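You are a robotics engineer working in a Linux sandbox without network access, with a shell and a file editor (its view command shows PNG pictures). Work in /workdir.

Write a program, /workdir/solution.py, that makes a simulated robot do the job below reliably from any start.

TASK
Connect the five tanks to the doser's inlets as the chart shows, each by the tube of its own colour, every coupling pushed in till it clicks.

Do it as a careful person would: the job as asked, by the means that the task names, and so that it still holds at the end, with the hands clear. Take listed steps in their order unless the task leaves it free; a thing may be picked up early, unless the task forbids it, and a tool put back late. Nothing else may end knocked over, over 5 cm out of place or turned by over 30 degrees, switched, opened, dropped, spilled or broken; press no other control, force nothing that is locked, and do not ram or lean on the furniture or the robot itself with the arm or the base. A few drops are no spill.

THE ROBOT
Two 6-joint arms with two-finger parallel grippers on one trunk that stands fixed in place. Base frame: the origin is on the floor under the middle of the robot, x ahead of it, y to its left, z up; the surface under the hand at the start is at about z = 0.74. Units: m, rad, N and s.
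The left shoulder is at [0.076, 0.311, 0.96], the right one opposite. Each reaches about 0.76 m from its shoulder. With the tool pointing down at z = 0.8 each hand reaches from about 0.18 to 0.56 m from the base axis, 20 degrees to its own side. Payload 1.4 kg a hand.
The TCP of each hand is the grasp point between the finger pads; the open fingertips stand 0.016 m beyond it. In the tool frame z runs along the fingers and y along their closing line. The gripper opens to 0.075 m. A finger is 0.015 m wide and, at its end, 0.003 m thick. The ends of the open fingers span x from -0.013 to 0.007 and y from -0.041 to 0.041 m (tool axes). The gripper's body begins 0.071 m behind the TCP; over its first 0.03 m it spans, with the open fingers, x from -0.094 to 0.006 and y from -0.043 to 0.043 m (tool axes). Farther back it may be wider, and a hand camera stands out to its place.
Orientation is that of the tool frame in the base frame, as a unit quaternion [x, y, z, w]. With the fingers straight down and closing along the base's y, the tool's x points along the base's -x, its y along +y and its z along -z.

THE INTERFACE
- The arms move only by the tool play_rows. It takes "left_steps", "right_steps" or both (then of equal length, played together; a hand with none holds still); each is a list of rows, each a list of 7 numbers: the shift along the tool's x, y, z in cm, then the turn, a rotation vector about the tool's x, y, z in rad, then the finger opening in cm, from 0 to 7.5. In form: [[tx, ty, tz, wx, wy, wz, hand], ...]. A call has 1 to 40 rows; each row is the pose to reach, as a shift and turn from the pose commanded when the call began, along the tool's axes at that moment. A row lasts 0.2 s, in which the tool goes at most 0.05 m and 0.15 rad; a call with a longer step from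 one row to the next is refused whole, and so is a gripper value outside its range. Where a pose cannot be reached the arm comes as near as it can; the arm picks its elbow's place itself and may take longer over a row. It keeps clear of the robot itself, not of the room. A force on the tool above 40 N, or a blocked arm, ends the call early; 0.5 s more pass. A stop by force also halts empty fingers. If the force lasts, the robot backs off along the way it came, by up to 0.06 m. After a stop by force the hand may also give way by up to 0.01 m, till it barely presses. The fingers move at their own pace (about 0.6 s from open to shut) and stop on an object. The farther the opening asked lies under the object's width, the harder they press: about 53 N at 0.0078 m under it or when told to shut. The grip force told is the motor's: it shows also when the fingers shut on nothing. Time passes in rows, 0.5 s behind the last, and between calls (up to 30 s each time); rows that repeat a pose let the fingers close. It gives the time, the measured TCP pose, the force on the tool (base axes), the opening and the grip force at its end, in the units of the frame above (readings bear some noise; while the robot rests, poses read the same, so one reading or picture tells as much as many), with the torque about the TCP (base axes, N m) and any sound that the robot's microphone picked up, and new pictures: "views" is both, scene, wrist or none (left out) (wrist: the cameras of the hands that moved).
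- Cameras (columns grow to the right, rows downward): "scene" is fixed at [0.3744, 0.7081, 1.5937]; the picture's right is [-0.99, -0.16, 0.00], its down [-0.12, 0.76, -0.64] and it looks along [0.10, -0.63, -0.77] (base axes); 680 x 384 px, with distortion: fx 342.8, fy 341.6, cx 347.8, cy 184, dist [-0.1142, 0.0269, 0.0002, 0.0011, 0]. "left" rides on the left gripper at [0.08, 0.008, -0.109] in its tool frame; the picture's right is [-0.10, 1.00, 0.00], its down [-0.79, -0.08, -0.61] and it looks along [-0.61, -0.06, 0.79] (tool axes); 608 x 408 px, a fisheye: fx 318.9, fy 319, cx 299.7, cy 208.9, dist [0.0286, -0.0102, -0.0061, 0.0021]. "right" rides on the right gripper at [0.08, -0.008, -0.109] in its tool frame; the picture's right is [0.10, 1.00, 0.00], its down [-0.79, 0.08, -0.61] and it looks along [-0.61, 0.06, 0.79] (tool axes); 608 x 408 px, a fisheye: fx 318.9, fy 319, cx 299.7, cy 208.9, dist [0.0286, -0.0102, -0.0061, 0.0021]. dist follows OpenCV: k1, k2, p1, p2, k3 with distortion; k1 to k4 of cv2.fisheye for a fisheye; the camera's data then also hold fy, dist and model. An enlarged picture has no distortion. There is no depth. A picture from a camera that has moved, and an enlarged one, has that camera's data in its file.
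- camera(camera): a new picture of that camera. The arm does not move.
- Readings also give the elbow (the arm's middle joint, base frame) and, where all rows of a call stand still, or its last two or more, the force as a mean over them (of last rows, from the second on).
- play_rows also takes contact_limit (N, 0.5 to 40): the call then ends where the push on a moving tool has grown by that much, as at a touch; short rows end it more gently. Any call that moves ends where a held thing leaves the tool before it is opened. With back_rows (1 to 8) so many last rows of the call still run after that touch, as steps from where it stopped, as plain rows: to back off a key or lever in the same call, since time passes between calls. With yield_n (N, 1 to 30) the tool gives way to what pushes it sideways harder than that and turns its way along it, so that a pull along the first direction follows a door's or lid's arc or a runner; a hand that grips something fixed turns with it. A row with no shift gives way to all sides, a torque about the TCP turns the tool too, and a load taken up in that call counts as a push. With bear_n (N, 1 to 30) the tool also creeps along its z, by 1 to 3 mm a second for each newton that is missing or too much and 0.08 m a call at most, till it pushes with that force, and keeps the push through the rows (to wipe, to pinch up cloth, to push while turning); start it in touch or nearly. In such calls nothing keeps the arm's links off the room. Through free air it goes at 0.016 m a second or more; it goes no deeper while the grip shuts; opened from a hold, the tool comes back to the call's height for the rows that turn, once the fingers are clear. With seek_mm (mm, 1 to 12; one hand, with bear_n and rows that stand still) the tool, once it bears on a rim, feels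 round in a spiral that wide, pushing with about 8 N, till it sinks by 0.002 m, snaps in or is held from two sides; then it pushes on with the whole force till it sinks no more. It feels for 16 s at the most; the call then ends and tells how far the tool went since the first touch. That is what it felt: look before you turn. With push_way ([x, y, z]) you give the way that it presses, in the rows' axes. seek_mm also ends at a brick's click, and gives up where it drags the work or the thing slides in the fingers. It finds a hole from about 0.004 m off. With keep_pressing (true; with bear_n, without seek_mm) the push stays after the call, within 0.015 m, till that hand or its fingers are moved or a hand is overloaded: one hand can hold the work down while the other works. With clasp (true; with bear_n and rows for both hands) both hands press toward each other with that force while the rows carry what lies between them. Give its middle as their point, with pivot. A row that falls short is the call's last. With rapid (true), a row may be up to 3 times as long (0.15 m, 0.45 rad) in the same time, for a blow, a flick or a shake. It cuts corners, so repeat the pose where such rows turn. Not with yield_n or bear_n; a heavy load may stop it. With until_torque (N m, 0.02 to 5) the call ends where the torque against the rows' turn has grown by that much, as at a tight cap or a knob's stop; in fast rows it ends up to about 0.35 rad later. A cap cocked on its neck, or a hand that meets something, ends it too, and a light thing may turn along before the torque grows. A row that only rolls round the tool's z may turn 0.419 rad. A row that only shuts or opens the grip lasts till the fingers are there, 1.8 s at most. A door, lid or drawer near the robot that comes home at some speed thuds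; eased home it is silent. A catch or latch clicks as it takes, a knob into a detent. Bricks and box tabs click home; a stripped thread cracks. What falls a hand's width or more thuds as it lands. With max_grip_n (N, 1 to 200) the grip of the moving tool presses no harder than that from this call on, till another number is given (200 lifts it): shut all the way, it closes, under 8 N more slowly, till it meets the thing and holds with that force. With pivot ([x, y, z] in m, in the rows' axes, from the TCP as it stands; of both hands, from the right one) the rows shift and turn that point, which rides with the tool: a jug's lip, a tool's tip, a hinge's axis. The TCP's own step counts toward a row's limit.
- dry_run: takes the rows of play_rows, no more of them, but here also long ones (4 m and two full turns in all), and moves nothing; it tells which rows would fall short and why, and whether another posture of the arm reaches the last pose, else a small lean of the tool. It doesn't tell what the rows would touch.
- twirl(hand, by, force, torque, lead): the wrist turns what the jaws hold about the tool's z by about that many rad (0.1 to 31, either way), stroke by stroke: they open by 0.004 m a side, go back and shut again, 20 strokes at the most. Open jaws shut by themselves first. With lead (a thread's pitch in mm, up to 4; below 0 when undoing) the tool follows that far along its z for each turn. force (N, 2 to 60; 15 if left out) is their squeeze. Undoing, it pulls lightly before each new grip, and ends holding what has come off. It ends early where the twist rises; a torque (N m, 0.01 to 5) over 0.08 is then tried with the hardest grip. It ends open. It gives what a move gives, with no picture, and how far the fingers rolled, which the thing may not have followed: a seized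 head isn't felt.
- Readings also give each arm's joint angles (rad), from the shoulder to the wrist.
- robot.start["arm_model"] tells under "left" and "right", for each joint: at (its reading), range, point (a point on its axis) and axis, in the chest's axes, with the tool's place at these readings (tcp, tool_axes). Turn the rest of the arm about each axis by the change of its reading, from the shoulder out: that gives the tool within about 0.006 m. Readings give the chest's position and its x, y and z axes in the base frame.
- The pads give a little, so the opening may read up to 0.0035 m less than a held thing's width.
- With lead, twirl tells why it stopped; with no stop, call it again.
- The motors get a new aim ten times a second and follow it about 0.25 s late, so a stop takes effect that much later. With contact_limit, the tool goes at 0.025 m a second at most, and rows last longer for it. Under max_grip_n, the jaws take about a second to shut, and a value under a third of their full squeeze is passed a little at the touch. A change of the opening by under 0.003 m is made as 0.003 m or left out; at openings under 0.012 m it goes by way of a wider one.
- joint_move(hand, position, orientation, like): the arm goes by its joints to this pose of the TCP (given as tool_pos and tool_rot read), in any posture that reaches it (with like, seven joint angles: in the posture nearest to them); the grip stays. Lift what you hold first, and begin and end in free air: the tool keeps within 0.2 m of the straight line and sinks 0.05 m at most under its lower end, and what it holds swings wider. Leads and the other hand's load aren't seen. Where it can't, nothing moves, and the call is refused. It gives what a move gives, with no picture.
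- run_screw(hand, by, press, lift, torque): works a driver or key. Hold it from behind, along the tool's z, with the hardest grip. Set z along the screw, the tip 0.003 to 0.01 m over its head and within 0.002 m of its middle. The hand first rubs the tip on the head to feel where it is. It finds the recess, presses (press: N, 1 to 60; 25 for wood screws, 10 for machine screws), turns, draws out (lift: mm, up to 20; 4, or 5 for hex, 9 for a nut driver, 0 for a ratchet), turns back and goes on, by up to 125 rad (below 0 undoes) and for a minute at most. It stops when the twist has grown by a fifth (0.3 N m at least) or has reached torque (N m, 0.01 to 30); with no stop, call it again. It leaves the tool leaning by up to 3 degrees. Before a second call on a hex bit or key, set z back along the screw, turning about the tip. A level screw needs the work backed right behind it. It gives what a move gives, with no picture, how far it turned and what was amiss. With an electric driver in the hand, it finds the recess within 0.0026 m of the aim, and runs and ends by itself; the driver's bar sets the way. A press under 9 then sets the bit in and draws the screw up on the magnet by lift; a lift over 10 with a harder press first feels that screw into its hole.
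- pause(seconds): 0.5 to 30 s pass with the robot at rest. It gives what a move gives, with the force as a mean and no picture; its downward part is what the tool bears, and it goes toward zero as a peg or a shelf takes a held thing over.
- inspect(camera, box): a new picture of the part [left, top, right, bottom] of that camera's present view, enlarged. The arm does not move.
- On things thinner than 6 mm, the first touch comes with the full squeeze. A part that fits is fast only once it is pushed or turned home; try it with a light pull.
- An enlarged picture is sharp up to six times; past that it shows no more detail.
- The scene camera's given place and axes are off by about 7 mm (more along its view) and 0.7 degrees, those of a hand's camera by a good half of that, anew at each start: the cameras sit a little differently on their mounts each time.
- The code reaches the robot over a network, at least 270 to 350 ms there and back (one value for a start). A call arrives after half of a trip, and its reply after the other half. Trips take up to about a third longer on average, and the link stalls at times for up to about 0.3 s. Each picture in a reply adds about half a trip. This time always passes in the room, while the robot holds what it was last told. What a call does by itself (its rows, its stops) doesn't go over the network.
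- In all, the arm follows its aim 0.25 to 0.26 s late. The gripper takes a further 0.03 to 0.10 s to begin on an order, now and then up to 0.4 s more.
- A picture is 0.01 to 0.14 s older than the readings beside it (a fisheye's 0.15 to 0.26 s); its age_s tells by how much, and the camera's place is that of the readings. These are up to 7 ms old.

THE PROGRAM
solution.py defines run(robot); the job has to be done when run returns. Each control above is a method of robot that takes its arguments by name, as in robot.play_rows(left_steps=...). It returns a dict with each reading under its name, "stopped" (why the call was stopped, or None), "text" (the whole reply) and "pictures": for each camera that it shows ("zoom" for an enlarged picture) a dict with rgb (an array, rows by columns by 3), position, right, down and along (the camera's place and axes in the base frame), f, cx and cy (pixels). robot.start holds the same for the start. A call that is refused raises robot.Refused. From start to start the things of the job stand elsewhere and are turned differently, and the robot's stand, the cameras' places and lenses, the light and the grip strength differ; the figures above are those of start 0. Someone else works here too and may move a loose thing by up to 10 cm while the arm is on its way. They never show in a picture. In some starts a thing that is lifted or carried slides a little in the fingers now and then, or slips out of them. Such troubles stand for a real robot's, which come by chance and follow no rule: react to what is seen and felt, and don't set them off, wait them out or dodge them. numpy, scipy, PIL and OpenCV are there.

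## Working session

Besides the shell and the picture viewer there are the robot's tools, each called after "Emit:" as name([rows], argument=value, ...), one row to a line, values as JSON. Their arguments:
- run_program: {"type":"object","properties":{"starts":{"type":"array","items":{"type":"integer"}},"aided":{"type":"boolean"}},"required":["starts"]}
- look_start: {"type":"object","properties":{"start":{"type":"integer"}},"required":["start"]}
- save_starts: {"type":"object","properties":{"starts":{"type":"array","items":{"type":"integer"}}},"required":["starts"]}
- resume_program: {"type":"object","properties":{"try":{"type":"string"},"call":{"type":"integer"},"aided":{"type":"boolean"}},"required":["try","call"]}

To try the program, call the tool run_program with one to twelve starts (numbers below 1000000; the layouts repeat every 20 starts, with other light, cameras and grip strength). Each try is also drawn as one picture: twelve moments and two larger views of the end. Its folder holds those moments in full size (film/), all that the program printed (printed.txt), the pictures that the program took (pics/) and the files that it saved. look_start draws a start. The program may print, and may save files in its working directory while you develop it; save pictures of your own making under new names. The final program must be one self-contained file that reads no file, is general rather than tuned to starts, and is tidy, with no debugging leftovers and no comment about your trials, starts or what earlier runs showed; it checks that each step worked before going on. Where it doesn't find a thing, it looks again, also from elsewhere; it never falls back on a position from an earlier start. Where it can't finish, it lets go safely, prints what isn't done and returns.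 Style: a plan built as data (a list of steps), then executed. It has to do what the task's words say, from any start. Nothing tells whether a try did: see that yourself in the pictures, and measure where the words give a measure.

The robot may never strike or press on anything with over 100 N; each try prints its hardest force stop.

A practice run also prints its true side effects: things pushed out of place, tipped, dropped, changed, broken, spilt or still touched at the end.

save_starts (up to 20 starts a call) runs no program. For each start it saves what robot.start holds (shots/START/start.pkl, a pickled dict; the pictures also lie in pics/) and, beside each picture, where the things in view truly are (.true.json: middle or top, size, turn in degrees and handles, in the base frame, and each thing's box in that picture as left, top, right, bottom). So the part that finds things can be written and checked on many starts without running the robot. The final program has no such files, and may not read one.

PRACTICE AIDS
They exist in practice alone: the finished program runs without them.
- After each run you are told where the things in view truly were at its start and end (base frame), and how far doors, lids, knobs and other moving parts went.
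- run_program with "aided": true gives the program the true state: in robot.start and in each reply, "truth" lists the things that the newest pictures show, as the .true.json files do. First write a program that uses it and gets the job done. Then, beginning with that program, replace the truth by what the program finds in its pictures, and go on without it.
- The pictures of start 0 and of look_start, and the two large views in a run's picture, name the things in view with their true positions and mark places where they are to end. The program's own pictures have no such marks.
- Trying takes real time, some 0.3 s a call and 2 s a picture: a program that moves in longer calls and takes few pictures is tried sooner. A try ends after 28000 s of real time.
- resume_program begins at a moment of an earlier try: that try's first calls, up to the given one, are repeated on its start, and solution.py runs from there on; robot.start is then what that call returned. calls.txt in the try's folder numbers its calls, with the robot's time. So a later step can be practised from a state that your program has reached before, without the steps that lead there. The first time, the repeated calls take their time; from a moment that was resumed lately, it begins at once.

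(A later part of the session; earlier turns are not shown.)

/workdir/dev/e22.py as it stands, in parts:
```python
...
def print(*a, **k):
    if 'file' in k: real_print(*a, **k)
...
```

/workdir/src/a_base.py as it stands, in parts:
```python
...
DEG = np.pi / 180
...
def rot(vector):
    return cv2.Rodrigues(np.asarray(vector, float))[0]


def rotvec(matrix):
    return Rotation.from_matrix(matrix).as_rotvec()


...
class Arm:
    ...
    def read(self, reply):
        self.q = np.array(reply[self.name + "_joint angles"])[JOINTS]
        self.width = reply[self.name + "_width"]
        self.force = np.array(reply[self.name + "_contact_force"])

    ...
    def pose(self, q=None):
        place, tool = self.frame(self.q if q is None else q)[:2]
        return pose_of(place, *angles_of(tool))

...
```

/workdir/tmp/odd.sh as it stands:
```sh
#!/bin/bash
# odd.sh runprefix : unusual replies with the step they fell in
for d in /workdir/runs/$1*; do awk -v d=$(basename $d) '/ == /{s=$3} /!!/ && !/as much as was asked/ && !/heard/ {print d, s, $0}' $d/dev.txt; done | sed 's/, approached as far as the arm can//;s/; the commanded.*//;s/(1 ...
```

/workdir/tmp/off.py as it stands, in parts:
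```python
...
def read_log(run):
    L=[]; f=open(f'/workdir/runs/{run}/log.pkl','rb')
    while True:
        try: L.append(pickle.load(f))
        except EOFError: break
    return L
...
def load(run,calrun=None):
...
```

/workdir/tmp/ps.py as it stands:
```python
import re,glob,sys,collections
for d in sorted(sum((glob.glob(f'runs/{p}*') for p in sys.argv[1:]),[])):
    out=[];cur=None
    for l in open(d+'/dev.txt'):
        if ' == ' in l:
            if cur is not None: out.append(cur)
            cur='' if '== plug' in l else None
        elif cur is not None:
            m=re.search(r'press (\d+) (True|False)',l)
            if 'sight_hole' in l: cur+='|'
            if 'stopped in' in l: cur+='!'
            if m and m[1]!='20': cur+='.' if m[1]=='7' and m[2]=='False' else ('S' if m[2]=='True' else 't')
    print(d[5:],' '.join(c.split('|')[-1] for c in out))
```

```bash
cd /workdir && python tmp/ps.py 035 | tail -70; bash tmp/odd.sh 035 | head -40
```

```text
035_start81 .S .S .!t!t!S .S .S .S .S .S .S .tS
035_start83 .S .S .!t!S .!S .S .tS .!S .S .S .tS
035_start84 .S .S .S .S .t!t! .!S .....t!t!S .t!S .S .t!S .!S
035_start87 .S .S .!t!t!S .!S .S .S .t!S .!S .tS .S
035_start94 .S .tS .S .t!t.S .S .S .S .S ..!S .S
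035_start95 .S .S .S .S .!t!t!t.!t.!S .S .t!S .S .!S .!t!t!t!t!t!t .S
035:81 plug [337] !! ['stopped in row 12 (left hand): the arm was blocked
035:81 plug [338] !! ['stopped in row 9 (left hand): the arm was blocked
035:83 plug [348] !! ['stopped in row 11 (left hand): the arm was blocked
035:84 plug [408] !! ['stopped in row 11 (left hand): the arm was blocked
035:84 plug [520] !! ['stopped in row 11 (right hand): the arm was blocked
035:87 shift [257] !! ['stopped in row 3 (left hand): the held thing left the tool
035:87 plug [487] !! ['stopped in row 11 (left hand): the arm was blocked
035:87 plug [488] !! ['stopped in row 10 (left hand): the arm was blocked
035:94 plug [471] !! ['stopped in row 11 (right hand): the arm was blocked
035:95 plug [419] !! ['stopped in row 12 (left hand): the arm was blocked
035:95 plug [420] !! ['stopped in row 10 (left hand): the arm was blocked
035:95 plug [421] !! ['stopped in row 9 (left hand): the arm was blocked
035:95 plug [423] !! ['stopped in row 11 (left hand): the arm was blocked
035:95 plug [644] !! ['stopped in row 7 (right hand): the held thing left the tool
035:95 plug [645] !! ['stopped in row 3 (right hand): the force on the tool passed its limit at 40 N (the readings are from after the stop)
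035:95 plug [646] !! ['stopped in row 3 (right hand): the force on the tool passed its limit at 40 N (the readings are from after the stop)
035:95 plug [647] !! ['stopped in row 12 (right hand): the arm was blocked (hand on something outside)
035:95 plug [648] !! ['stopped in row 11 (right hand): the arm was blocked (hand on something outside)
035:95 plug [649] !! ['stopped in row 12 (right hand): the arm was blocked (hand on something outside)
```

View /workdir/runs/035_start83/film.png

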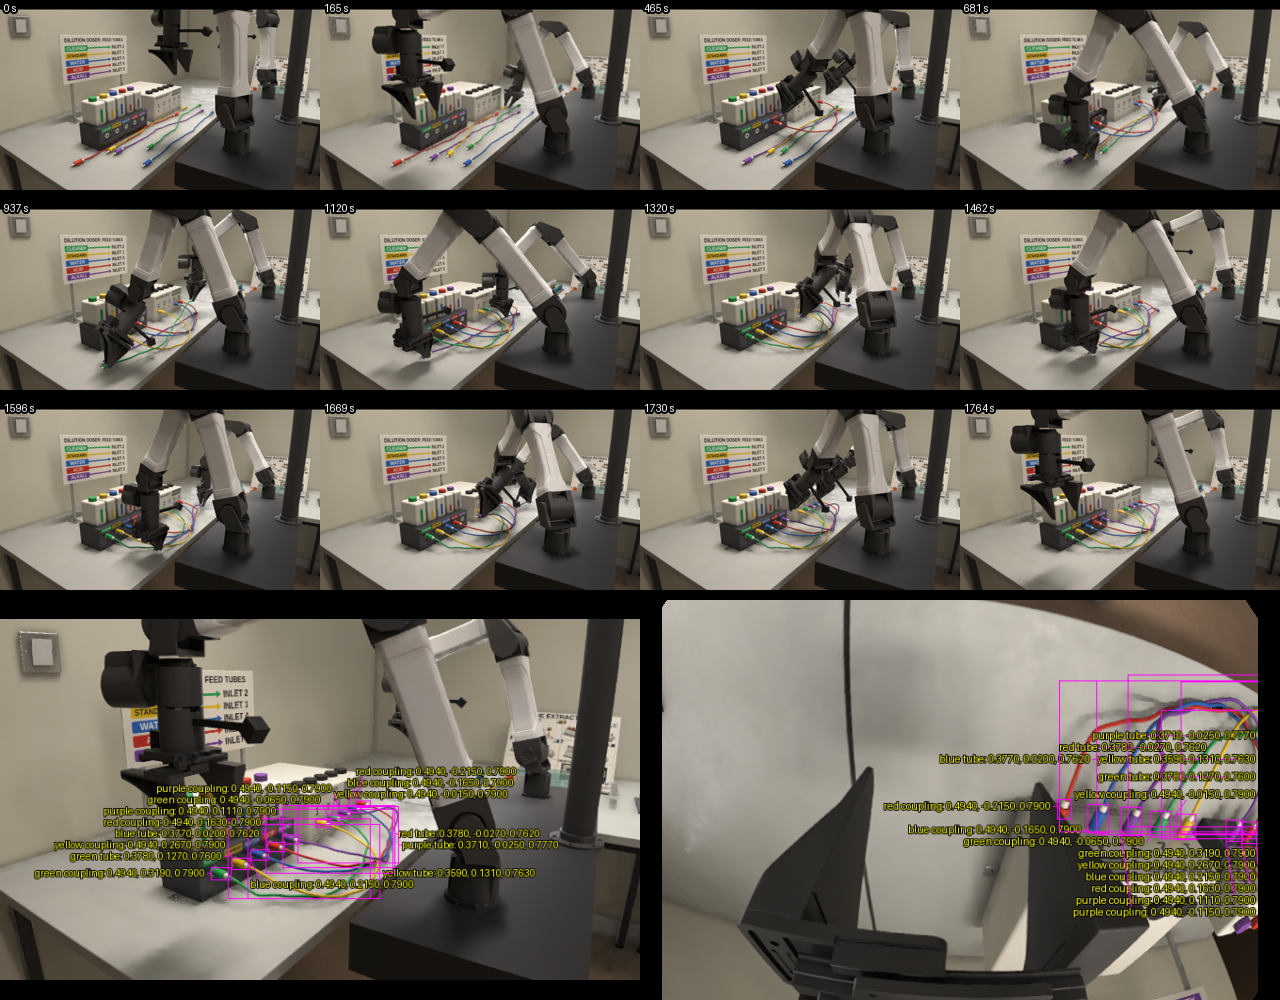

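```bash
cd /workdir && cat tmp/lg.sh; bash tmp/lg.sh 035_start95 625 690 230
```

```text
#!/bin/bash
# lg.sh run from to
awk -v a=$2 -v b=$3 '{n=substr($1,2,length($1)-2)+0} n>=a&&n<=b' /workdir/runs/$1/dev.txt | sed 's/np.float64//g;s/array//g;s/  */ /g;s/(the readings are.*//;s/; the commanded.*//' | grep -v "as much as was\|== choose\|== map" | cut -c1-${4:-200}
[625] sight_held [ 4.2 0.2 18.3] tilt 48.0 yaw -3.8 at [434.3 -65.1 801. ] true None
[626] == plug
[627] press 7 False 47 aim [497.1 315.7 778. ] at [496. 315.2 779.1] [-9. 0.7 1.5]
[628] sight_hole [496. 314.3 792.8] [ 0. -1.4 2.8]
[628] sight_held [ 0.8 -0. 9.9] tilt 47.2 yaw -0.4 at [471.1 314.8 779. ] true None
[629] press 7 False 47 aim [498. 314.7 792.1] at [499. 314.3 793.1] [-4.4 0.5 -1.3]
[629] up 0.15
[630] !! ['heard: snap', 'stopped in row 11 (left hand): the arm was blocked
[630] press 24 True 47 aim [509. 314.7 792.1] at [507.8 314.2 790.9] [ 2.8 -0.3 -4.9]
[631] press 20 False 47 aim [509. 314.7 792.1] at [508.7 314.3 791.4] [-1.7 -0.1 -0.4]
[635] == plug
[636] press 7 False 48 aim [501.8 -62.5 777.8] at [501.2 -65.2 805. ] [-8. -0.9 0.9]
[637] press 7 False 48 aim [501.8 -60.7 758.8] at [500.3 -61.2 785.8] [-7.5 -1.8 0.7]
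[638] press 7 False 48 aim [501.8 -61.6 753.2] at [500.6 -62.4 781.1] [-7.5 -0.5 0.7]
[639] press 7 False 48 aim [501.8 -61.7 750.9] at [500.2 -61.1 778.7] [-7.5 -0.9 -0.1]
[640] sight_hole None False
[641] press 7 False 48 aim [500.2 -62.8 746.3] at [500.3 -61.8 774.8] [-6.6 -0.3 -0.5]
[642] sight_hole [500.3 -64.1 789.8] [ 0. -1.6 -0. ]
[642] sight_held [ 4.7 0.3 19.1] tilt 48.0 yaw -2.7 at [475.7 -59.8 773.5] true None
[643] press 7 False 48 aim [502.3 -64.9 761.6] at [505. -64.3 791.1] [-6.4 -1. -1.3]
[643] up 0.15
[644] !! ['stopped in row 7 (right hand): the held thing left the tool
[644] press 24 False 48 aim [513.3 -64.8 761.6] at [514. -61.8 794.9] [0.2 0.2 0.4]
[645] !! ['stopped in row 3 (right hand): the force on the tool passed its limit at 40 N 
[645] press 31 False 48 aim [513.3 -64.8 761.6] at [519.7 -58.1 798.5] [-0.4 -0.2 -0.4]
[646] !! ['stopped in row 3 (right hand): the force on the tool passed its limit at 40 N 
[646] press 31 False 53 aim [513.3 -64.8 761.6] at [518.6 -55.8 792.5] [-1.2 0.5 -0.1]
[647] !! ['stopped in row 12 (right hand): the arm was blocked (hand on something outside)
[647] press 31 False 45 aim [513.3 -64.8 761.6] at [506.7 -73.1 765.1] [-3.5 -2.3 0.6]
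[648] !! ['stopped in row 11 (right hand): the arm was blocked (hand on something outside)
[648] press 31 False 57 aim [513.3 -64.8 761.6] at [520. -71.5 776.2] [-0.7 0.2 0.4]
[649] !! ['stopped in row 12 (right hand): the arm was blocked (hand on something outside)
[649] press 34 False 50 aim [513.3 -64.8 761.6] at [517.4 -77.2 778.8] [-2.9 -1.9 0.2]
[649] END the right hand has lost the red tube
[664] plan_connection ['red [462 -76] yaw -27 reach 0 t47 l0 o33 c0.3'] 
[664] == take
[667] sight_sleeve r [464.2 -78.6 746.2] -27 true None
[671] sight_sleeve r [464.6 -77.8 747.6] -27 true None
[677] grip [('r', 0.0134, ([454.2, -72.8, 754.2]), 46)]
[680] == lift
[682] == present
[686] sight_held [-2.5 0.3 12.9] tilt 47.7 yaw 0.0 at [440.6 -63. 792.5] true None
[687] == plug
[688] press 7 False 48 aim [500.3 -62.5 777.8] at [502. -64. 780.4] [-7.6 0. 0.7]
[689] sight_hole [502. -64.5 790.2] [ 0. -2. 0.4]
[689] sight_held [-2.6 0.3 13.1] tilt 47.6 yaw 0.1 at [477.3 -63.9 780.1] true None
[690] press 7 False 48 aim [504. -63.5 788.4] at [505.6 -64.5 790. ] [-5.9 -0.5 -1.8]
[690] up 0.15
```

```bash
cd /workdir && cat tmp/ps.py; for r in runs/035_*; do echo $r; grep -E "\] up " $r/dev.txt | awk '{printf "%s ", $3}'; echo; done
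```

```text
import re,glob,sys,collections
for d in sorted(sum((glob.glob(f'runs/{p}*') for p in sys.argv[1:]),[])):
    out=[];cur=None
    for l in open(d+'/dev.txt'):
        if ' == ' in l:
            if cur is not None: out.append(cur)
            cur='' if '== plug' in l else None
        elif cur is not None:
            m=re.search(r'press (\d+) (True|False)',l)
            if 'sight_hole' in l: cur+='|'
            if 'stopped in' in l: cur+='!'
            if m and m[1]!='20': cur+='.' if m[1]=='7' and m[2]=='False' else ('S' if m[2]=='True' else 't')
    print(d[5:],' '.join(c.split('|')[-1] for c in out))
runs/035_start81
0.0 0.0 0.15 0.15 0.0 0.0 0.15 0.15 0.0 0.0 
runs/035_start83
0.0 0.0 0.15 0.15 0.0 0.0 0.15 0.15 0.0 0.0 
runs/035_start84
0.15 0.15 0.0 0.0 0.15 0.15 0.15 0.15 0.15 0.15 0.15 0.0 0.0 0.15 0.15 
runs/035_start87
0.0 0.0 0.15 0.15 0.0 0.0 0.15 0.15 0.0 0.0 
runs/035_start94
0.0 0.0 0.15 0.15 0.15 0.0 0.0 0.15 0.15 0.0 0.0 0.0 
runs/035_start95
0.15 0.15 0.0 0.0 0.15 0.15 0.15 0.15 0.0 0.0 0.15 0.15 0.15 
```

```bash
cd /workdir && bash tmp/lg.sh 035_start95 575 626 230; cat tmp/off.py; sed -n 600,650p runs/035_start95/calls.txt | cut -c1-200
```

```text
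[585] sight_sleeve l [358.7 564.6 747.8] 75 true None
[589] sight_sleeve l [360.1 565.4 750.1] 75 true None
[593] grip [('l', 0.0134, ([360.9, 556.1, 757.3]), 47)]
[596] == regrasp
[596] resting_place red [ 375 -337] yaw -78 reach 0 t47 l0 o34 c0.0
[607] sight_sleeve r [ 371.8 -342.1 746.1] -73 true None
[611] sight_sleeve r [ 372.6 -340.6 746.6] -72 true None
[618] grip [('r', 0.0118, ([ 362.1, -332.1, 762.7]), 47)]
[620] == present
[624] sight_held [0.8 0.1 9.8] tilt 46.6 yaw 0.2 at [435.4 315.3 792.8] true None
[625] sight_held [ 4.2 0.2 18.3] tilt 48.0 yaw -3.8 at [434.3 -65.1 801. ] true None
[626] == plug
import pickle,sys,time,glob,os
for f in sorted(glob.glob('/workdir/src/*.py')): exec(compile(open(f).read(),f,'exec'))
np.set_printoptions(precision=1,suppress=True,linewidth=220)
def read_log(run):
    L=[]; f=open(f'/workdir/runs/{run}/log.pkl','rb')
    while True:
        try: L.append(pickle.load(f))
        except EOFError: break
    return L
def clean(h):
    parts=cv2.connectedComponents(h.astype(np.uint8))[1]; return (np.isin(parts,parts[-1])&(parts>0)).astype(np.float32)
def pic(p): return dict(p,rgb=cv2.imdecode(p['rgb'],1))
def load(run,calrun=None):
    L=read_log(run); st=dict(read_log(calrun)[0][2] if calrun else L[0][2]); st['pictures']={k:pic(p) for k,p in st['pictures'].items()}
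    arms=[Arm(h,st) for h in('left','right')]; bench=None
    c=f'/workdir/runs/{calrun or run}/cal.pkl'
    if os.path.exists(c):
        C=pickle.load(open(c,'rb'))
        for a,e,b,h in zip(arms,C[0],C[2],C[3]): a.error,a.balance,a.hidden=e,b,clean(h)
        rows={k:Row(k,v[:3]) for k,v in C[1].items()}
        for k in rows: rows[k].values=C[1][k]
        bench=Bench(rows)
    return L,arms,bench
def views_at(L,arms,n):
    k=n
    while 'clock' not in L[k][2]: k-=1
    for a in arms: a.read(L[k][2])
    name,kw,r=L[n]
    return [View(a,pic(r['pictures'][key])) for a in arms for key in (['zoom'] if kw.get('camera')==a.name and name=='inspect' else [a.name]) if key in r['pictures']]
def looks(L): return [n for n,(name,kw,r) in enumerate(L) if n and r['pictures']]
def save(name,rgb): cv2.imwrite('/workdir/tmp/'+name,np.clip(rgb,0,255).astype(np.uint8)[...,::-1])
def draw_map(m):
    im=np.clip(m.rgb*1.1,0,255).astype(np.uint8).copy()
    for i,t in enumerate(m.tubes.values()):
        for c in m.cells(t.line)[::6]: im[c[0],c[1]]=0
        for sd in t.loose:
            p,y=t.spot(sd,0); cv2.line(im,*m.cells(np.array([p,p+0.04*heading(y)]))[:,::-1].tolist(),(0,0,0),1)
        cv2.putText(im,f'{t.colour[0]}{t.covered}:{len(t.line)}',(10+i*90,20),0,.6,(255,255,0),1)
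    return im
FIRST={s:f'022_start{s}' for s in (0,1,2,3,4,6,7,8,9,11,13,15)}|{s:f'023_start{s}' for s in (14,16,17,18,19)}|{s:f'021_start{s}' for s in (5,10,12)}
def table_at(run,n,plugged=()):
    L,arms,bench=load(run); ns=[k for k in looks(L) if k<=n and L[k][0]=='play_rows'][-2:]
    for i,c in enumerate(COLOURS): bench.numbers[c,'rack']=[3,1,0,2,4][i]; bench.numbers[c,'doser']=[4,0,1,3,2][i]
    bench.plugged={(c,k) for c in plugged for k in PITCH}
    return TableMap(bench,[v for k in ns for v in views_at(L,arms,k)]),arms
BGR=dict(red=(255,0,0),yellow=(200,160,0),green=(0,140,0),blue=(0,0,255),purple=(170,0,200))
def draw_x(m,tag=''):
    im=np.clip(m.rgb*1.15,0,255).astype(np.uint8).copy()
    for t in m.tubes.values():
        for sd in t.loose:
            p,y=t.spot(sd,0); cv2.line(im,*m.cells(np.array([p+0.03*heading(y),p+0.05*heading(y)]))[:,::-1].tolist(),(0,0,0),1)
    for c,_,p in m.covers: cv2.circle(im,m.cells(p)[::-1].tolist(),11,BGR[c],2)
    cv2.putText(im,tag,(75,90),0,.8,(255,0,0),2)
    return im[65:,70:1070]
600 1054.2 s play_rows
601 1055.6 s play_rows
602 1057.5 s play_rows
603 1059.1 s play_rows
604 1060.4 s play_rows
605 1068.1 s play_rows
606 1069.5 s play_rows
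607 1069.9 s inspect
608 1071.4 s play_rows
609 1072.7 s play_rows
610 1074.0 s play_rows
611 1074.3 s inspect
612 1076.0 s play_rows
613 1077.3 s play_rows
614 1078.5 s play_rows
615 1080.6 s play_rows
616 1083.3 s play_rows
617 1084.7 s play_rows
618 1086.6 s play_rows
619 1088.1 s play_rows
620 1088.5 s camera
621 1090.5 s play_rows
622 1095.0 s play_rows
623 1097.3 s play_rows
624 1097.7 s inspect
625 1098.3 s inspect
626 1098.8 s camera
627 1102.5 s play_rows
628 1102.9 s inspect
629 1106.9 s play_rows
630 1110.0 s play_rows
631 1113.2 s play_rows
632 1115.0 s play_rows
633 1116.9 s play_rows
634 1118.0 s joint_move
635 1118.3 s camera
636 1122.0 s play_rows
637 1125.7 s play_rows
638 1129.4 s play_rows
639 1133.0 s play_rows
640 1133.4 s inspect
641 1137.2 s play_rows
642 1137.6 s inspect
643 1141.5 s play_rows
644 1143.9 s play_rows
645 1145.2 s play_rows
646 1146.5 s play_rows
647 1149.7 s play_rows
648 1152.7 s play_rows
649 1155.8 s play_rows
650 1156.2 s camera
```

```bash
cd /workdir && cat > tmp/cm.py <<'E'
exec(open('/workdir/tmp/off.py').read())
run,a,b=sys.argv[1],int(sys.argv[2]),int(sys.argv[3]); h=sys.argv[4]
L,arms,bench=load(run); arm=arms[h=='right']
for n in range(a,b+1):
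    name,kw,r=L[n]
    if 'clock' not in r: continue
    arm.read(r)
    st=kw.get(h+'_steps')
    odd=[l[:260] for l in r['text'].split('\n') if not l.startswith(('left_','right_','left joints','right joints','chest','clock','stops so'))]
    print(n,name,st and len(st),st and np.round(st[-1][:3],2),{k:v for k,v in kw.items() if 'steps' not in k and k not in('like','orientation')},arm.pose()[:3]*1000,arm.force,arm.width,odd)
E
python tmp/cm.py 035_start95 594 645 right
```

```text
594 play_rows None None {} [358.1   0.4 858.9] [0.7 0.2 0.4] 0.0134 []
595 joint_move None None {'hand': 'left', 'position': [0.36850378101101455, 0.5616258004241554, 0.7904371267992693]} [358.1   0.4 858.9] [ 0.9  0.1 -0.2] 0.0134 []
597 play_rows 17 [34.6 -1.2 -7.2] {} [ 369.1 -340.1  925.5] [-0.8  0.  -1.3] 0.0134 []
598 play_rows 6 [-0.5  0.7 13. ] {} [ 367.2 -340.1  805.8] [ 0.4 -0.5  0.7] 0.0134 []
599 play_rows 3 [-0.  -0.1  2.3] {} [ 367.1 -341.1  782.6] [0.8 0.2 0.6] 0.0134 []
600 play_rows 7 [ 0.  -0.3  1.9] {'contact_limit': 6} [ 371.4 -340.3  764.4] [0.8 0.7 0.4] 0.0134 []
601 play_rows 2 [ 0.   0.  -0.6] {'contact_limit': 10} [ 369.1 -340.9  762.9] [ 1.4 -0.4 -0.5] 0.0134 []
602 play_rows 4 [0. 0. 0.] {} [ 369.1 -340.9  762.9] [-0.2 -0.1 -0.2] 0.0294 []
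603 play_rows 4 [ 0.2 -0.4 -6.6] {} [ 368.8 -340.8  824.9] [-0.6  0.4 -1.1] 0.0294 []
604 play_rows 2 [ 0.2  0.8 -7.5] {} [ 361.1 -341.7  900. ] [ 0.1  0.  -1.4] 0.0342 []
605 play_rows 34 [-1.6 -0.7  0.5] {} [ 366.3 -327.8  900.4] [-1.3 -1.1 -0.8] 0.0342 []
606 play_rows 3 [ 5.9 -0.5  5.2] {} [ 365.4 -327.5  829.4] [-0.6 -0.2  0.3] 0.0342 []
608 play_rows 2 [-0.7 -0.3  0. ] {} [ 360.5 -331.8  826. ] [0.  1.2 0.3] 0.0342 []
609 play_rows 2 [1.4 0.6 1.6] {} [ 371.6 -332.7  811.6] [0.6 0.1 0.7] 0.0342 []
610 play_rows 2 [ 0.8 -1.9 -0.3] {} [ 346.6 -334.7  804.9] [-0.6 -0.4 -0.4] 0.0342 []
612 play_rows 3 [0.3 1.1 0.9] {} [ 360.5 -332.4  796.1] [ 0.1 -0.2  1.4] 0.0342 []
613 play_rows 2 [1.5 1.1 1.4] {} [ 366.4 -331.9  775. ] [ 0.  -0.3  1.1] 0.0342 []
614 play_rows 2 [ 0.3 -2.  -0.3] {} [ 350.5 -333.8  773.5] [-0.7 -1.3  0.8] 0.0342 []
615 play_rows 6 [-1.4  1.1 -0.6] {} [ 361.4 -332.4  781.4] [0.3 0.7 0. ] 0.0342 []
616 play_rows 9 [1.9 0.1 1.6] {'contact_limit': 6} [ 363.5 -331.3  762.8] [-0.3  0.4  1. ] 0.0342 []
617 play_rows 2 [-0.3 -0.4 -0.3] {'contact_limit': 10} [ 361.3 -332.3  762.1] [ 0.6 -0.3 -0.3] 0.0342 []
618 play_rows 4 [0. 0. 0.] {} [ 362.1 -332.1  762.7] [ 1.7  0.9 -0.6] 0.0118 []
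619 play_rows 3 [-2.7  0.7 -2.4] {} [ 360.1 -333.4  794.4] [-0.3  0.4 -2.2] 0.0118 []
621 play_rows 5 [-9.4 -0.9 -8.3] {} [ 353.9 -334.4  918.4] [ 0.1  0.  -1.1] 0.0118 []
622 play_rows 18 [ 12.8  14.8 -21.1] {} [423.2 -64.9 967.3] [-1.6 -1.9 -1.4] 0.0118 []
623 play_rows 7 [11.9 -0.9 10. ] {} [421.  -65.  816.7] [0.  0.3 0. ] 0.0118 []
627 play_rows None None {} [420.1 -65.1 816.2] [0.4 0.5 0.4] 0.0118 []
629 play_rows None None {} [420.1 -65.1 816.2] [0.3 0.5 0.3] 0.0118 []
630 play_rows None None {} [419.9 -64.8 816.1] [ 0.1  0.2 -0.3] 0.0118 ['heard: snap', 'stopped in row 11 (left hand): the arm was blocked; the commanded pose is now the measured one']
631 play_rows None None {} [419.9 -64.8 816.1] [-0.7  0.   0.4] 0.0115 []
632 play_rows None None {} [419.9 -64.8 816.1] [ 0.7 -1.   0.1] 0.0115 []
633 play_rows None None {} [419.9 -64.8 816.1] [-0.1 -0.1 -0.6] 0.0112 []
634 joint_move None None {'hand': 'left', 'position': [0.4452834999077565, 0.3122721934957894, 0.8612794089992604]} [419.9 -64.8 816.1] [-0.3  0.   0. ] 0.0112 []
636 play_rows 13 [-7.2  0.9  3.4] {} [462.3 -63.1 819.8] [-8.  -0.9  0.9] 0.0112 []
637 play_rows 14 [1.5 0.1 1.1] {} [461.5 -59.3 800.7] [-7.5 -1.8  0.7] 0.0112 []
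638 play_rows 14 [ 0.4 -0.1  0.3] {} [461.8 -60.5 796. ] [-7.5 -0.5  0.7] 0.0112 []
639 play_rows 14 [ 0.2 -0.   0.1] {} [461.3 -59.3 793.6] [-7.5 -0.9 -0.1] 0.0112 []
641 play_rows 14 [ 0.5 -0.1  0.1] {} [461.4 -60.  789.5] [-6.6 -0.3 -0.5] 0.0109 []
643 play_rows 14 [-1.5 -0.2 -0.8] {} [465.6 -63.1 806.5] [-6.4 -1.  -1.3] 0.0106 []
644 play_rows 16 [ 4.2 -0.8 -0.3] {} [474.7 -61.  810.5] [0.2 0.2 0.4] 0.0 ['stopped in row 7 (right hand): the held thing left the tool; the commanded pose is now the measured one']
645 play_rows 18 [ 2.8 -0.4  2.3] {} [479.9 -57.5 812.9] [-0.4 -0.2 -0.4] 0.0 ['stopped in row 3 (right hand): the force on the tool passed its limit at 40 N (the readings are from after the stop); the commanded pose is now the measured one']
```

```bash
cd /workdir && cat > tmp/dr.py <<'E'
exec(open('/workdir/tmp/off.py').read())
def track(run):
    L=read_log(run); cmd={}; out=[]
    for n,(name,kw,r) in enumerate(L):
        if 'clock' not in r: continue
        for h in('left','right'):
            P,R=np.array(r[h+'_tool_pos']),Rotation.from_quat(r[h+'_tool_rot']).as_matrix()
            st=kw.get(h+'_steps')
            if n==0 or (st and (r['stopped'] or 'out of reach' in r['text'])): cmd[h]=P,R
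            elif st: p,M=cmd[h]; cmd[h]=p+M@np.array(st[-1][:3])/100,M@rot(st[-1][3:6])
            elif name=='joint_move' and kw['hand']==h: cmd[h]=np.array(kw['position']),Rotation.from_quat(kw['orientation']).as_matrix()
            odd=[l[:200] for l in r['text'].split('\n') if not l.startswith(('left_','right_','left joints','right joints','chest','clock','stops so'))]
            out.append((n,h,name,bool(st),(P-cmd[h][0])*1000,rotvec(R@cmd[h][1].T)/DEG,odd,np.array(r[h+'_contact_force'])))
    return out
if __name__=='__main__':
    run,a,b,h=sys.argv[1],int(sys.argv[2]),int(sys.argv[3]),sys.argv[4]
    for o in track(run):
        if a<=o[0]<=b and o[1]==h and (o[3] or o[6] or o[2]=='joint_move'): print(o[0],o[2],o[3],o[4],o[5],o[6])
E
python tmp/dr.py 035_start95 500 600 right | cut -c1-220
```

```text
500 play_rows True [-5.4 -0.7  7.7] [ 0.2  0.6 -0. ] []
501 play_rows True [-3.4 -1.1  8.8] [-0.2  0.6 -0.1] []
502 play_rows True [-3.8 -1.4 12.9] [ 0.9 -0.2 -0.1] []
503 play_rows True [ 1.3  0.5 19.8] [ 0.3 -1.  -0.1] []
505 play_rows True [-1.9  0.7 11.4] [-0.3  0.2 -0.4] []
506 play_rows True [ 3.7  2.3 19.2] [ 0.1 -1.5 -0.2] []
507 play_rows True [ 3.3  2.6 18.2] [ 0.1 -1.4  0.2] []
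509 play_rows True [ 2.3  3.4 17.9] [ 0.8 -1.2  0.1] []
510 play_rows True [ 1.5  3.6 16.9] [ 0.7 -1.   0.1] []
511 play_rows True [-5.2  2.6 14.4] [ 0.7 -0.2 -0.1] []
512 play_rows True [-3.1  0.5 15. ] [ 0.3 -0.1 -0.3] []
513 play_rows True [ 3.2  2.1 18.3] [ 0.2 -1.   0. ] []
514 play_rows True [ 2.9  1.9 17.8] [ 0.2 -0.8 -0. ] []
515 play_rows True [-3.8 -0.5  8.6] [ 0.1  0.5 -0.1] []
517 play_rows True [-4.7 -1.   8.4] [-0.1  0.7  0.2] []
518 play_rows True [ 0.6 -4.5 19.7] [ 0.9 -0.9 -0.8] []
519 play_rows True [-0.3  3.  25.7] [ 1.  -0.9 -0.1] []
527 play_rows False [-0.7  2.  24.6] [ 0.8 -0.6 -0.2] ['heard: snap', 'stopped in row 11 (left hand): the arm was blocked; the commanded pose is now the measured one']
531 joint_move False [-0.8  2.1 24.4] [ 0.8 -0.6 -0.2] []
533 play_rows True [-35.8   5.5   4.1] [-2.3  5.5  3.8] []
534 play_rows True [-36.7   5.4   2.5] [-2.7  5.6  4.1] []
535 play_rows True [-36.6   4.    1.4] [-3.   5.8  4. ] []
537 play_rows True [-35.2   4.5   1.6] [-2.5  5.6  3.6] []
538 play_rows True [-3.7  4.4 29.3] [ 1.  -0.8  0. ] ['heard: snap']
539 play_rows True [-2.5  3.2 29.4] [ 0.8 -0.5  0. ] []
540 play_rows True [-2.1  2.8 29.5] [ 0.8 -0.5  0. ] []
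541 play_rows True [ 1.6  3.3 16.5] [ 0.8 -0.2  0.4] []
543 play_rows True [-0.7 -2.1  9.1] [-0.5 -0.2 -0.1] []
544 play_rows True [-6.   0.2 26.1] [ 0.8 -1.4 -0.1] []
545 play_rows True [-5.6  0.5 26.3] [ 0.9 -1.4 -0.1] []
548 play_rows True [-4.3  1.8 17.4] [ 0.7  0.3 -0.2] []
549 play_rows True [-4.3  1.7 17.3] [ 0.7  0.4 -0.3] []
552 play_rows True [-1.4  0.1 17.2] [ 0.1  0.  -1. ] []
553 play_rows True [ 0.1  5.  28.3] [ 1.4 -0.8  0.1] []
556 play_rows True [-1.4  1.2 24. ] [ 1.  -0.6  0.4] []
557 play_rows True [ 1.1  6.6 28.2] [ 1.6 -0.9  0.2] []
558 play_rows True [-0.7  6.2 26.9] [ 1.5 -0.8  0.2] []
561 play_rows True [-4.6  1.4 25.3] [ 0.3 -0.8 -0.1] []
562 play_rows True [ 0.1  4.6 30.9] [ 1.1 -1.7 -0.3] []
563 play_rows True [-1.9  2.1 25.8] [ 1.  -1.2 -0.3] []
564 play_rows True [-8.2 -3.6 11.2] [-0.8  1.  -0.1] []
565 play_rows False [-9.1 -4.  10.6] [-0.9  1.2 -0. ] ["stopped in row 7 (left hand): the force on the tool changed by as much as was asked; the commanded pose now lies on the row's line, as far along as the tool got"]
566 play_rows True [-6.8 -1.6 18.5] [-0.3  0.4 -0.1] []
567 play_rows True [-6.5 -1.8 18.5] [-0.4  0.3 -0.1] []
568 play_rows True [-7.5 -7.5  2.4] [-1.5  1.7  0.2] []
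569 joint_move False [-7.  -7.2  3.2] [-1.4  1.6 -0.2] []
571 play_rows True [-8.1 -4.9 13. ] [-1.1  0.3 -0.3] []
572 play_rows True [-6.6 -7.2  9. ] [-1.9  1.3 -0.9] []
573 play_rows True [-0.8 -2.1  6.5] [-1.7  1.3 -0.4] []
575 play_rows True [-6.1 -0.2 12.2] [-0.3  0.5  0.7] []
576 play_rows True [-6.6 -0.7 18.9] [-0.3  0.5 -0. ] []
578 play_rows False [-7.1 -1.1 18.9] [-0.4  0.6 -0. ] ["stopped in row 6 (left hand): the force on the tool changed by as much as was asked; the commanded pose now lies on the row's line, as far along as the tool got"]
581 joint_move False [-7.1 -1.1 18.9] [-0.4  0.6 -0. ] []
592 play_rows False [-7.  -1.1 18.6] [-0.4  0.6 -0. ] ["stopped in row 7 (left hand): the force on the tool changed by as much as was asked; the commanded pose now lies on the row's line, as far along as the tool got"]
595 joint_move False [-7.  -1.2 18.5] [-0.4  0.6 -0. ] []
597 play_rows True [-8.5  0.4 13.7] [-0.3  1.6 -0.2] []
598 play_rows True [-5.7 -0.9 24.6] [-0.4 -0.1  0.1] []
599 play_rows True [-6.6 -1.5 24.7] [-0.3  0.2 -0. ] []
600 play_rows True [-5.4 -1.  25. ] [-0.4  0.2 -0. ] []
```

```bash
cd /workdir && python tmp/dr.py 035_start95 380 500 right | cut -c1-200
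```

```text
380 joint_move False [ -3.2  -3.6 -10.7] [-0.5  0.2 -0.2] []
381 joint_move False [-2.1 -2.8 -7.7] [-0.5  0.3 -0.2] []
383 play_rows True [-0.9 -4.2 -6.4] [-0.6  0.3  0.2] []
384 play_rows True [-0.1 -4.6 -6.1] [-1.   0.6 -0.7] []
385 play_rows True [  2.3  -1.7 -10.6] [-1.2  0.6 -0.4] []
387 play_rows True [-6.1  0.4 -0.2] [-0.4  0.7 -0.1] []
388 play_rows True [2.6 1.5 5.1] [-0.1 -0.7 -0. ] []
389 play_rows True [-0.5  1.2  4.4] [-0.1  0.1 -0.1] []
390 play_rows True [0. 0. 0.] [0. 0. 0.] ["stopped in row 6 (right hand): the force on the tool changed by as much as was asked; the commanded pose now lies on the row's line, as far along as the tool
391 play_rows True [ 0.   0.  -0.2] [0. 0. 0.] []
392 play_rows True [-4.8 -0.5 -7.5] [-0.3  0.7  0.1] []
393 joint_move False [-4.4 -0.7 -6.7] [-0.2  0.7  0.1] []
394 play_rows True [-3.2  0.8 -7. ] [0.1 0.8 0.2] []
395 play_rows True [-2.1 -1.  -0.6] [0.9 0.1 0.2] []
396 play_rows True [ 2.6 -0.   7. ] [-0.2 -0.9  0.1] []
398 play_rows True [-1.1  0.7 -2.8] [-0.1  0.8 -0.3] []
399 play_rows True [-1.3 -0.8 -1.8] [-0.6  0.8 -0.2] []
401 play_rows True [1.2 0.6 4.3] [ 0.4 -0.2 -0.1] []
402 play_rows True [2.3 1.8 4. ] [ 0.4 -0.5  0. ] []
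403 play_rows True [-5.9  0.2 -4.9] [ 0.1  1.2 -0.1] []
404 play_rows True [3.5 0.1 5.7] [-0.2 -0.6  0.2] []
405 play_rows True [0. 0. 0.] [0. 0. 0.] ["stopped in row 5 (right hand): the force on the tool changed by as much as was asked; the commanded pose now lies on the row's line, as far along as the tool
406 play_rows True [0.2 0.4 0. ] [ 0.  -0.1  0.1] []
407 play_rows True [-3.  -0.2 -5.3] [-0.   0.6 -0.4] []
408 joint_move False [-3.1 -0.4 -4.3] [-0.   0.7 -0.3] []
410 play_rows True [-4.3 -1.8 -7.2] [-0.3  1.   0.2] []
411 play_rows True [ 1.  -5.7  3.2] [-0.  -0.  -1.1] []
412 play_rows True [1.5 2.7 8.1] [ 0.5 -0.2  0. ] []
419 play_rows False [0.9 2.4 6.8] [ 0.5 -0.2  0. ] ['stopped in row 12 (left hand): the arm was blocked; the commanded pose is now the measured one']
420 play_rows False [1.3 2.  6.7] [ 0.4 -0.2 -0. ] ['stopped in row 10 (left hand): the arm was blocked; the commanded pose is now the measured one']
421 play_rows False [0.7 2.8 6.8] [ 0.4 -0.2 -0. ] ['stopped in row 9 (left hand): the arm was blocked; the commanded pose is now the measured one']
423 play_rows False [1.7 1.6 6.8] [ 0.4 -0.2 -0. ] ['stopped in row 11 (left hand): the arm was blocked; the commanded pose is now the measured one']
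425 play_rows False [1.6 1.5 6.8] [ 0.4 -0.2 -0. ] ['heard: snap', 'stopped in row 11 (left hand): the arm was blocked; the commanded pose is now the measured one']
429 joint_move False [1.1 2.4 6.5] [ 0.4 -0.2 -0. ] []
431 play_rows True [-35.2   2.7 -18.2] [-3.2  6.4  3.8] []
432 play_rows True [-35.1   2.7 -17.1] [-3.2  6.6  3.7] []
434 play_rows True [-32.9   2.5 -17.7] [-2.8  6.3  3.6] []
435 play_rows True [-2.5  3.9 10. ] [1.3 0.5 0.7] ['heard: snap']
436 play_rows True [-1.7  3.1 10.2] [ 1.2 -0.2  0.3] []
437 play_rows True [-1.5  3.  10.3] [ 1.  -0.2  0.3] []
438 play_rows True [3.4 3.2 1.4] [0.3 0.1 0.2] []
440 play_rows True [ 3.2 -3.1 -5.1] [-0.6  0.3 -0.3] []
441 play_rows True [0.7 2.2 8.6] [ 0.4 -1.  -0.1] []
442 play_rows True [1.  2.3 8.5] [ 0.4 -1.1 -0.1] []
445 play_rows True [-0.7  3.7  1.6] [ 0.2  0.6 -0.3] []
446 play_rows True [-0.7  3.7  1.5] [ 0.1  0.6 -0.3] []
449 play_rows True [ 2.9  0.5 11. ] [ 0.7 -0.5 -1. ] []
450 play_rows True [-2.5  1.9 10.3] [0.4 0.2 0.1] []
453 play_rows True [ 3.7  2.9 14. ] [ 1.1 -0.6 -0.7] []
454 play_rows True [ 4.2  3.6 14.2] [ 1.2 -1.  -0.6] []
455 play_rows True [-0.5  2.6  8.9] [ 0.9 -0.5 -0.2] []
458 play_rows True [ 6.   2.3 13.5] [ 0.4 -1.   0.2] []
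459 play_rows True [ 3.5  4.9 12.6] [ 1.  -0.7  0.3] []
460 play_rows True [-0.  -0.4  8.8] [ 0.1 -0.1 -0.2] []
461 play_rows False [ 0.7 -0.8  9.4] [-0.1 -0.3 -0.2] ["stopped in row 6 (left hand): the force on the tool changed by as much as was asked; the commanded pose now lies on the row's line, as far along
462 play_rows True [ 4.   3.6 19.2] [ 0.9 -0.9  0. ] []
463 play_rows True [ 1.6  2.5 18.7] [ 0.8 -0.4 -0.1] []
464 play_rows True [-3.4 -2.7 -2.8] [-0.3  0.9 -0.1] []
465 joint_move False [-3.2 -2.6 -2.8] [-0.3  0.8 -0.1] []
467 play_rows True [ 2.5 -0.7  2.6] [ 0.2  0.  -0.2] []
468 play_rows True [-0.4 -3.9  4.9] [-0.8  0.5 -1. ] []
469 play_rows True [-0.  -0.9  1.4] [-0.6  0.4 -0.3] []
471 play_rows True [-2.1  1.4 12.3] [ 0.7 -0.9  0.6] []
472 play_rows True [ 0.2  0.6 16.7] [ 0.4 -0.5 -0.2] []
474 play_rows False [-0.6  0.6 16.6] [ 0.4 -0.5 -0. ] ["stopped in row 6 (left hand): the force on the tool changed by as much as was asked; the commanded pose now lies on the row's line, as far along
477 joint_move False [-0.6  0.6 16.5] [ 0.4 -0.5 -0. ] []
490 play_rows False [-0.7  0.6 16.4] [ 0.3 -0.5 -0.2] ["stopped in row 5 (left hand): the force on the tool changed by as much as was asked; the commanded pose now lies on the row's line, as far along
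493 joint_move False [-0.8  0.6 16.3] [ 0.3 -0.5 -0.2] []
495 play_rows True [-4.8 -0.3  6.6] [-0.1  1.1 -0.2] []
496 play_rows True [ 3.5  1.  18. ] [ 0.2 -1.1 -0.2] []
497 play_rows True [ 1.1  0.6 19. ] [ 0.1 -0.6 -0.2] []
498 play_rows True [ 0.2  0.5 18.3] [ 0.2 -0.8 -0.3] []
499 play_rows True [ 0.3  0.7 18.4] [ 0.2 -0.8 -0.3] []
500 play_rows True [-5.4 -0.7  7.7] [ 0.2  0.6 -0. ] []
```

```bash
cd /workdir && cat > tmp/dr2.py <<'E'
exec(open('/workdir/tmp/off.py').read())
def track(L,mode):
    cmd={}; out=[]
    for n,(name,kw,r) in enumerate(L):
        if 'clock' not in r: continue
        for h in('left','right'):
            P,R=np.array(r[h+'_tool_pos']),Rotation.from_quat(r[h+'_tool_rot']).as_matrix()
            st=kw.get(h+'_steps'); stop=r['stopped'] or 'out of reach' in r['text']
            kind='line' if "row's line" in r['text'] else 'meas'
            if n==0 or (stop and (st or kind in mode)): cmd[h]=P,R
            elif st:
                p,M=cmd[h]; cmd[h]=p+M@np.array(st[-1][:3])/100,M@rot(st[-1][3:6])
                dz=cmd[h][0][2]-p[2]
                if abs(dz)>0.03 and 'contact_limit' not in kw and np.linalg.norm(r[h+'_contact_force'])<4 and abs(st[-1][2]-st[-2][2] if len(st)>1 else 0)>0.1: out.append((np.sign(dz),(P-cmd[h][0])[2]*1000))
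            elif name=='joint_move' and kw['hand']==h: cmd[h]=np.array(kw['position']),Rotation.from_quat(kw['orientation']).as_matrix()
    return out
Ls=[read_log(os.path.basename(d)) for d in sorted(glob.glob('runs/035_*'))]
for mode in ((),('meas',),('meas','line')):
    o=np.array(sum((track(L,mode) for L in Ls),[]))
    print(mode,[np.percentile(o[o[:,0]==s,1],[0,1,10,50,90,99,100]) for s in(1,-1)])
E
python tmp/dr2.py
```

```text
() [array([-14.6, -11.9,  -8.8,  -4.9,   2.5,  10.7,  19.7]), array([-18.2, -12.3,  -1.2,   4. ,   7.9,  17.6,  28.3])]
('meas',) [array([-19.9, -12.4,  -8.9,  -5.1,   2. ,   5.7,  12.6]), array([-15.1, -10.7,  -1.3,   3.9,   7.1,  11.4,  18.6])]
('meas', 'line') [array([-15.6, -12.2,  -8.9,  -5.6,   1. ,   3.8,   5.6]), array([-5. , -3.4, -0.1,  4. ,  6.4,  8.6, 10.8])]
```

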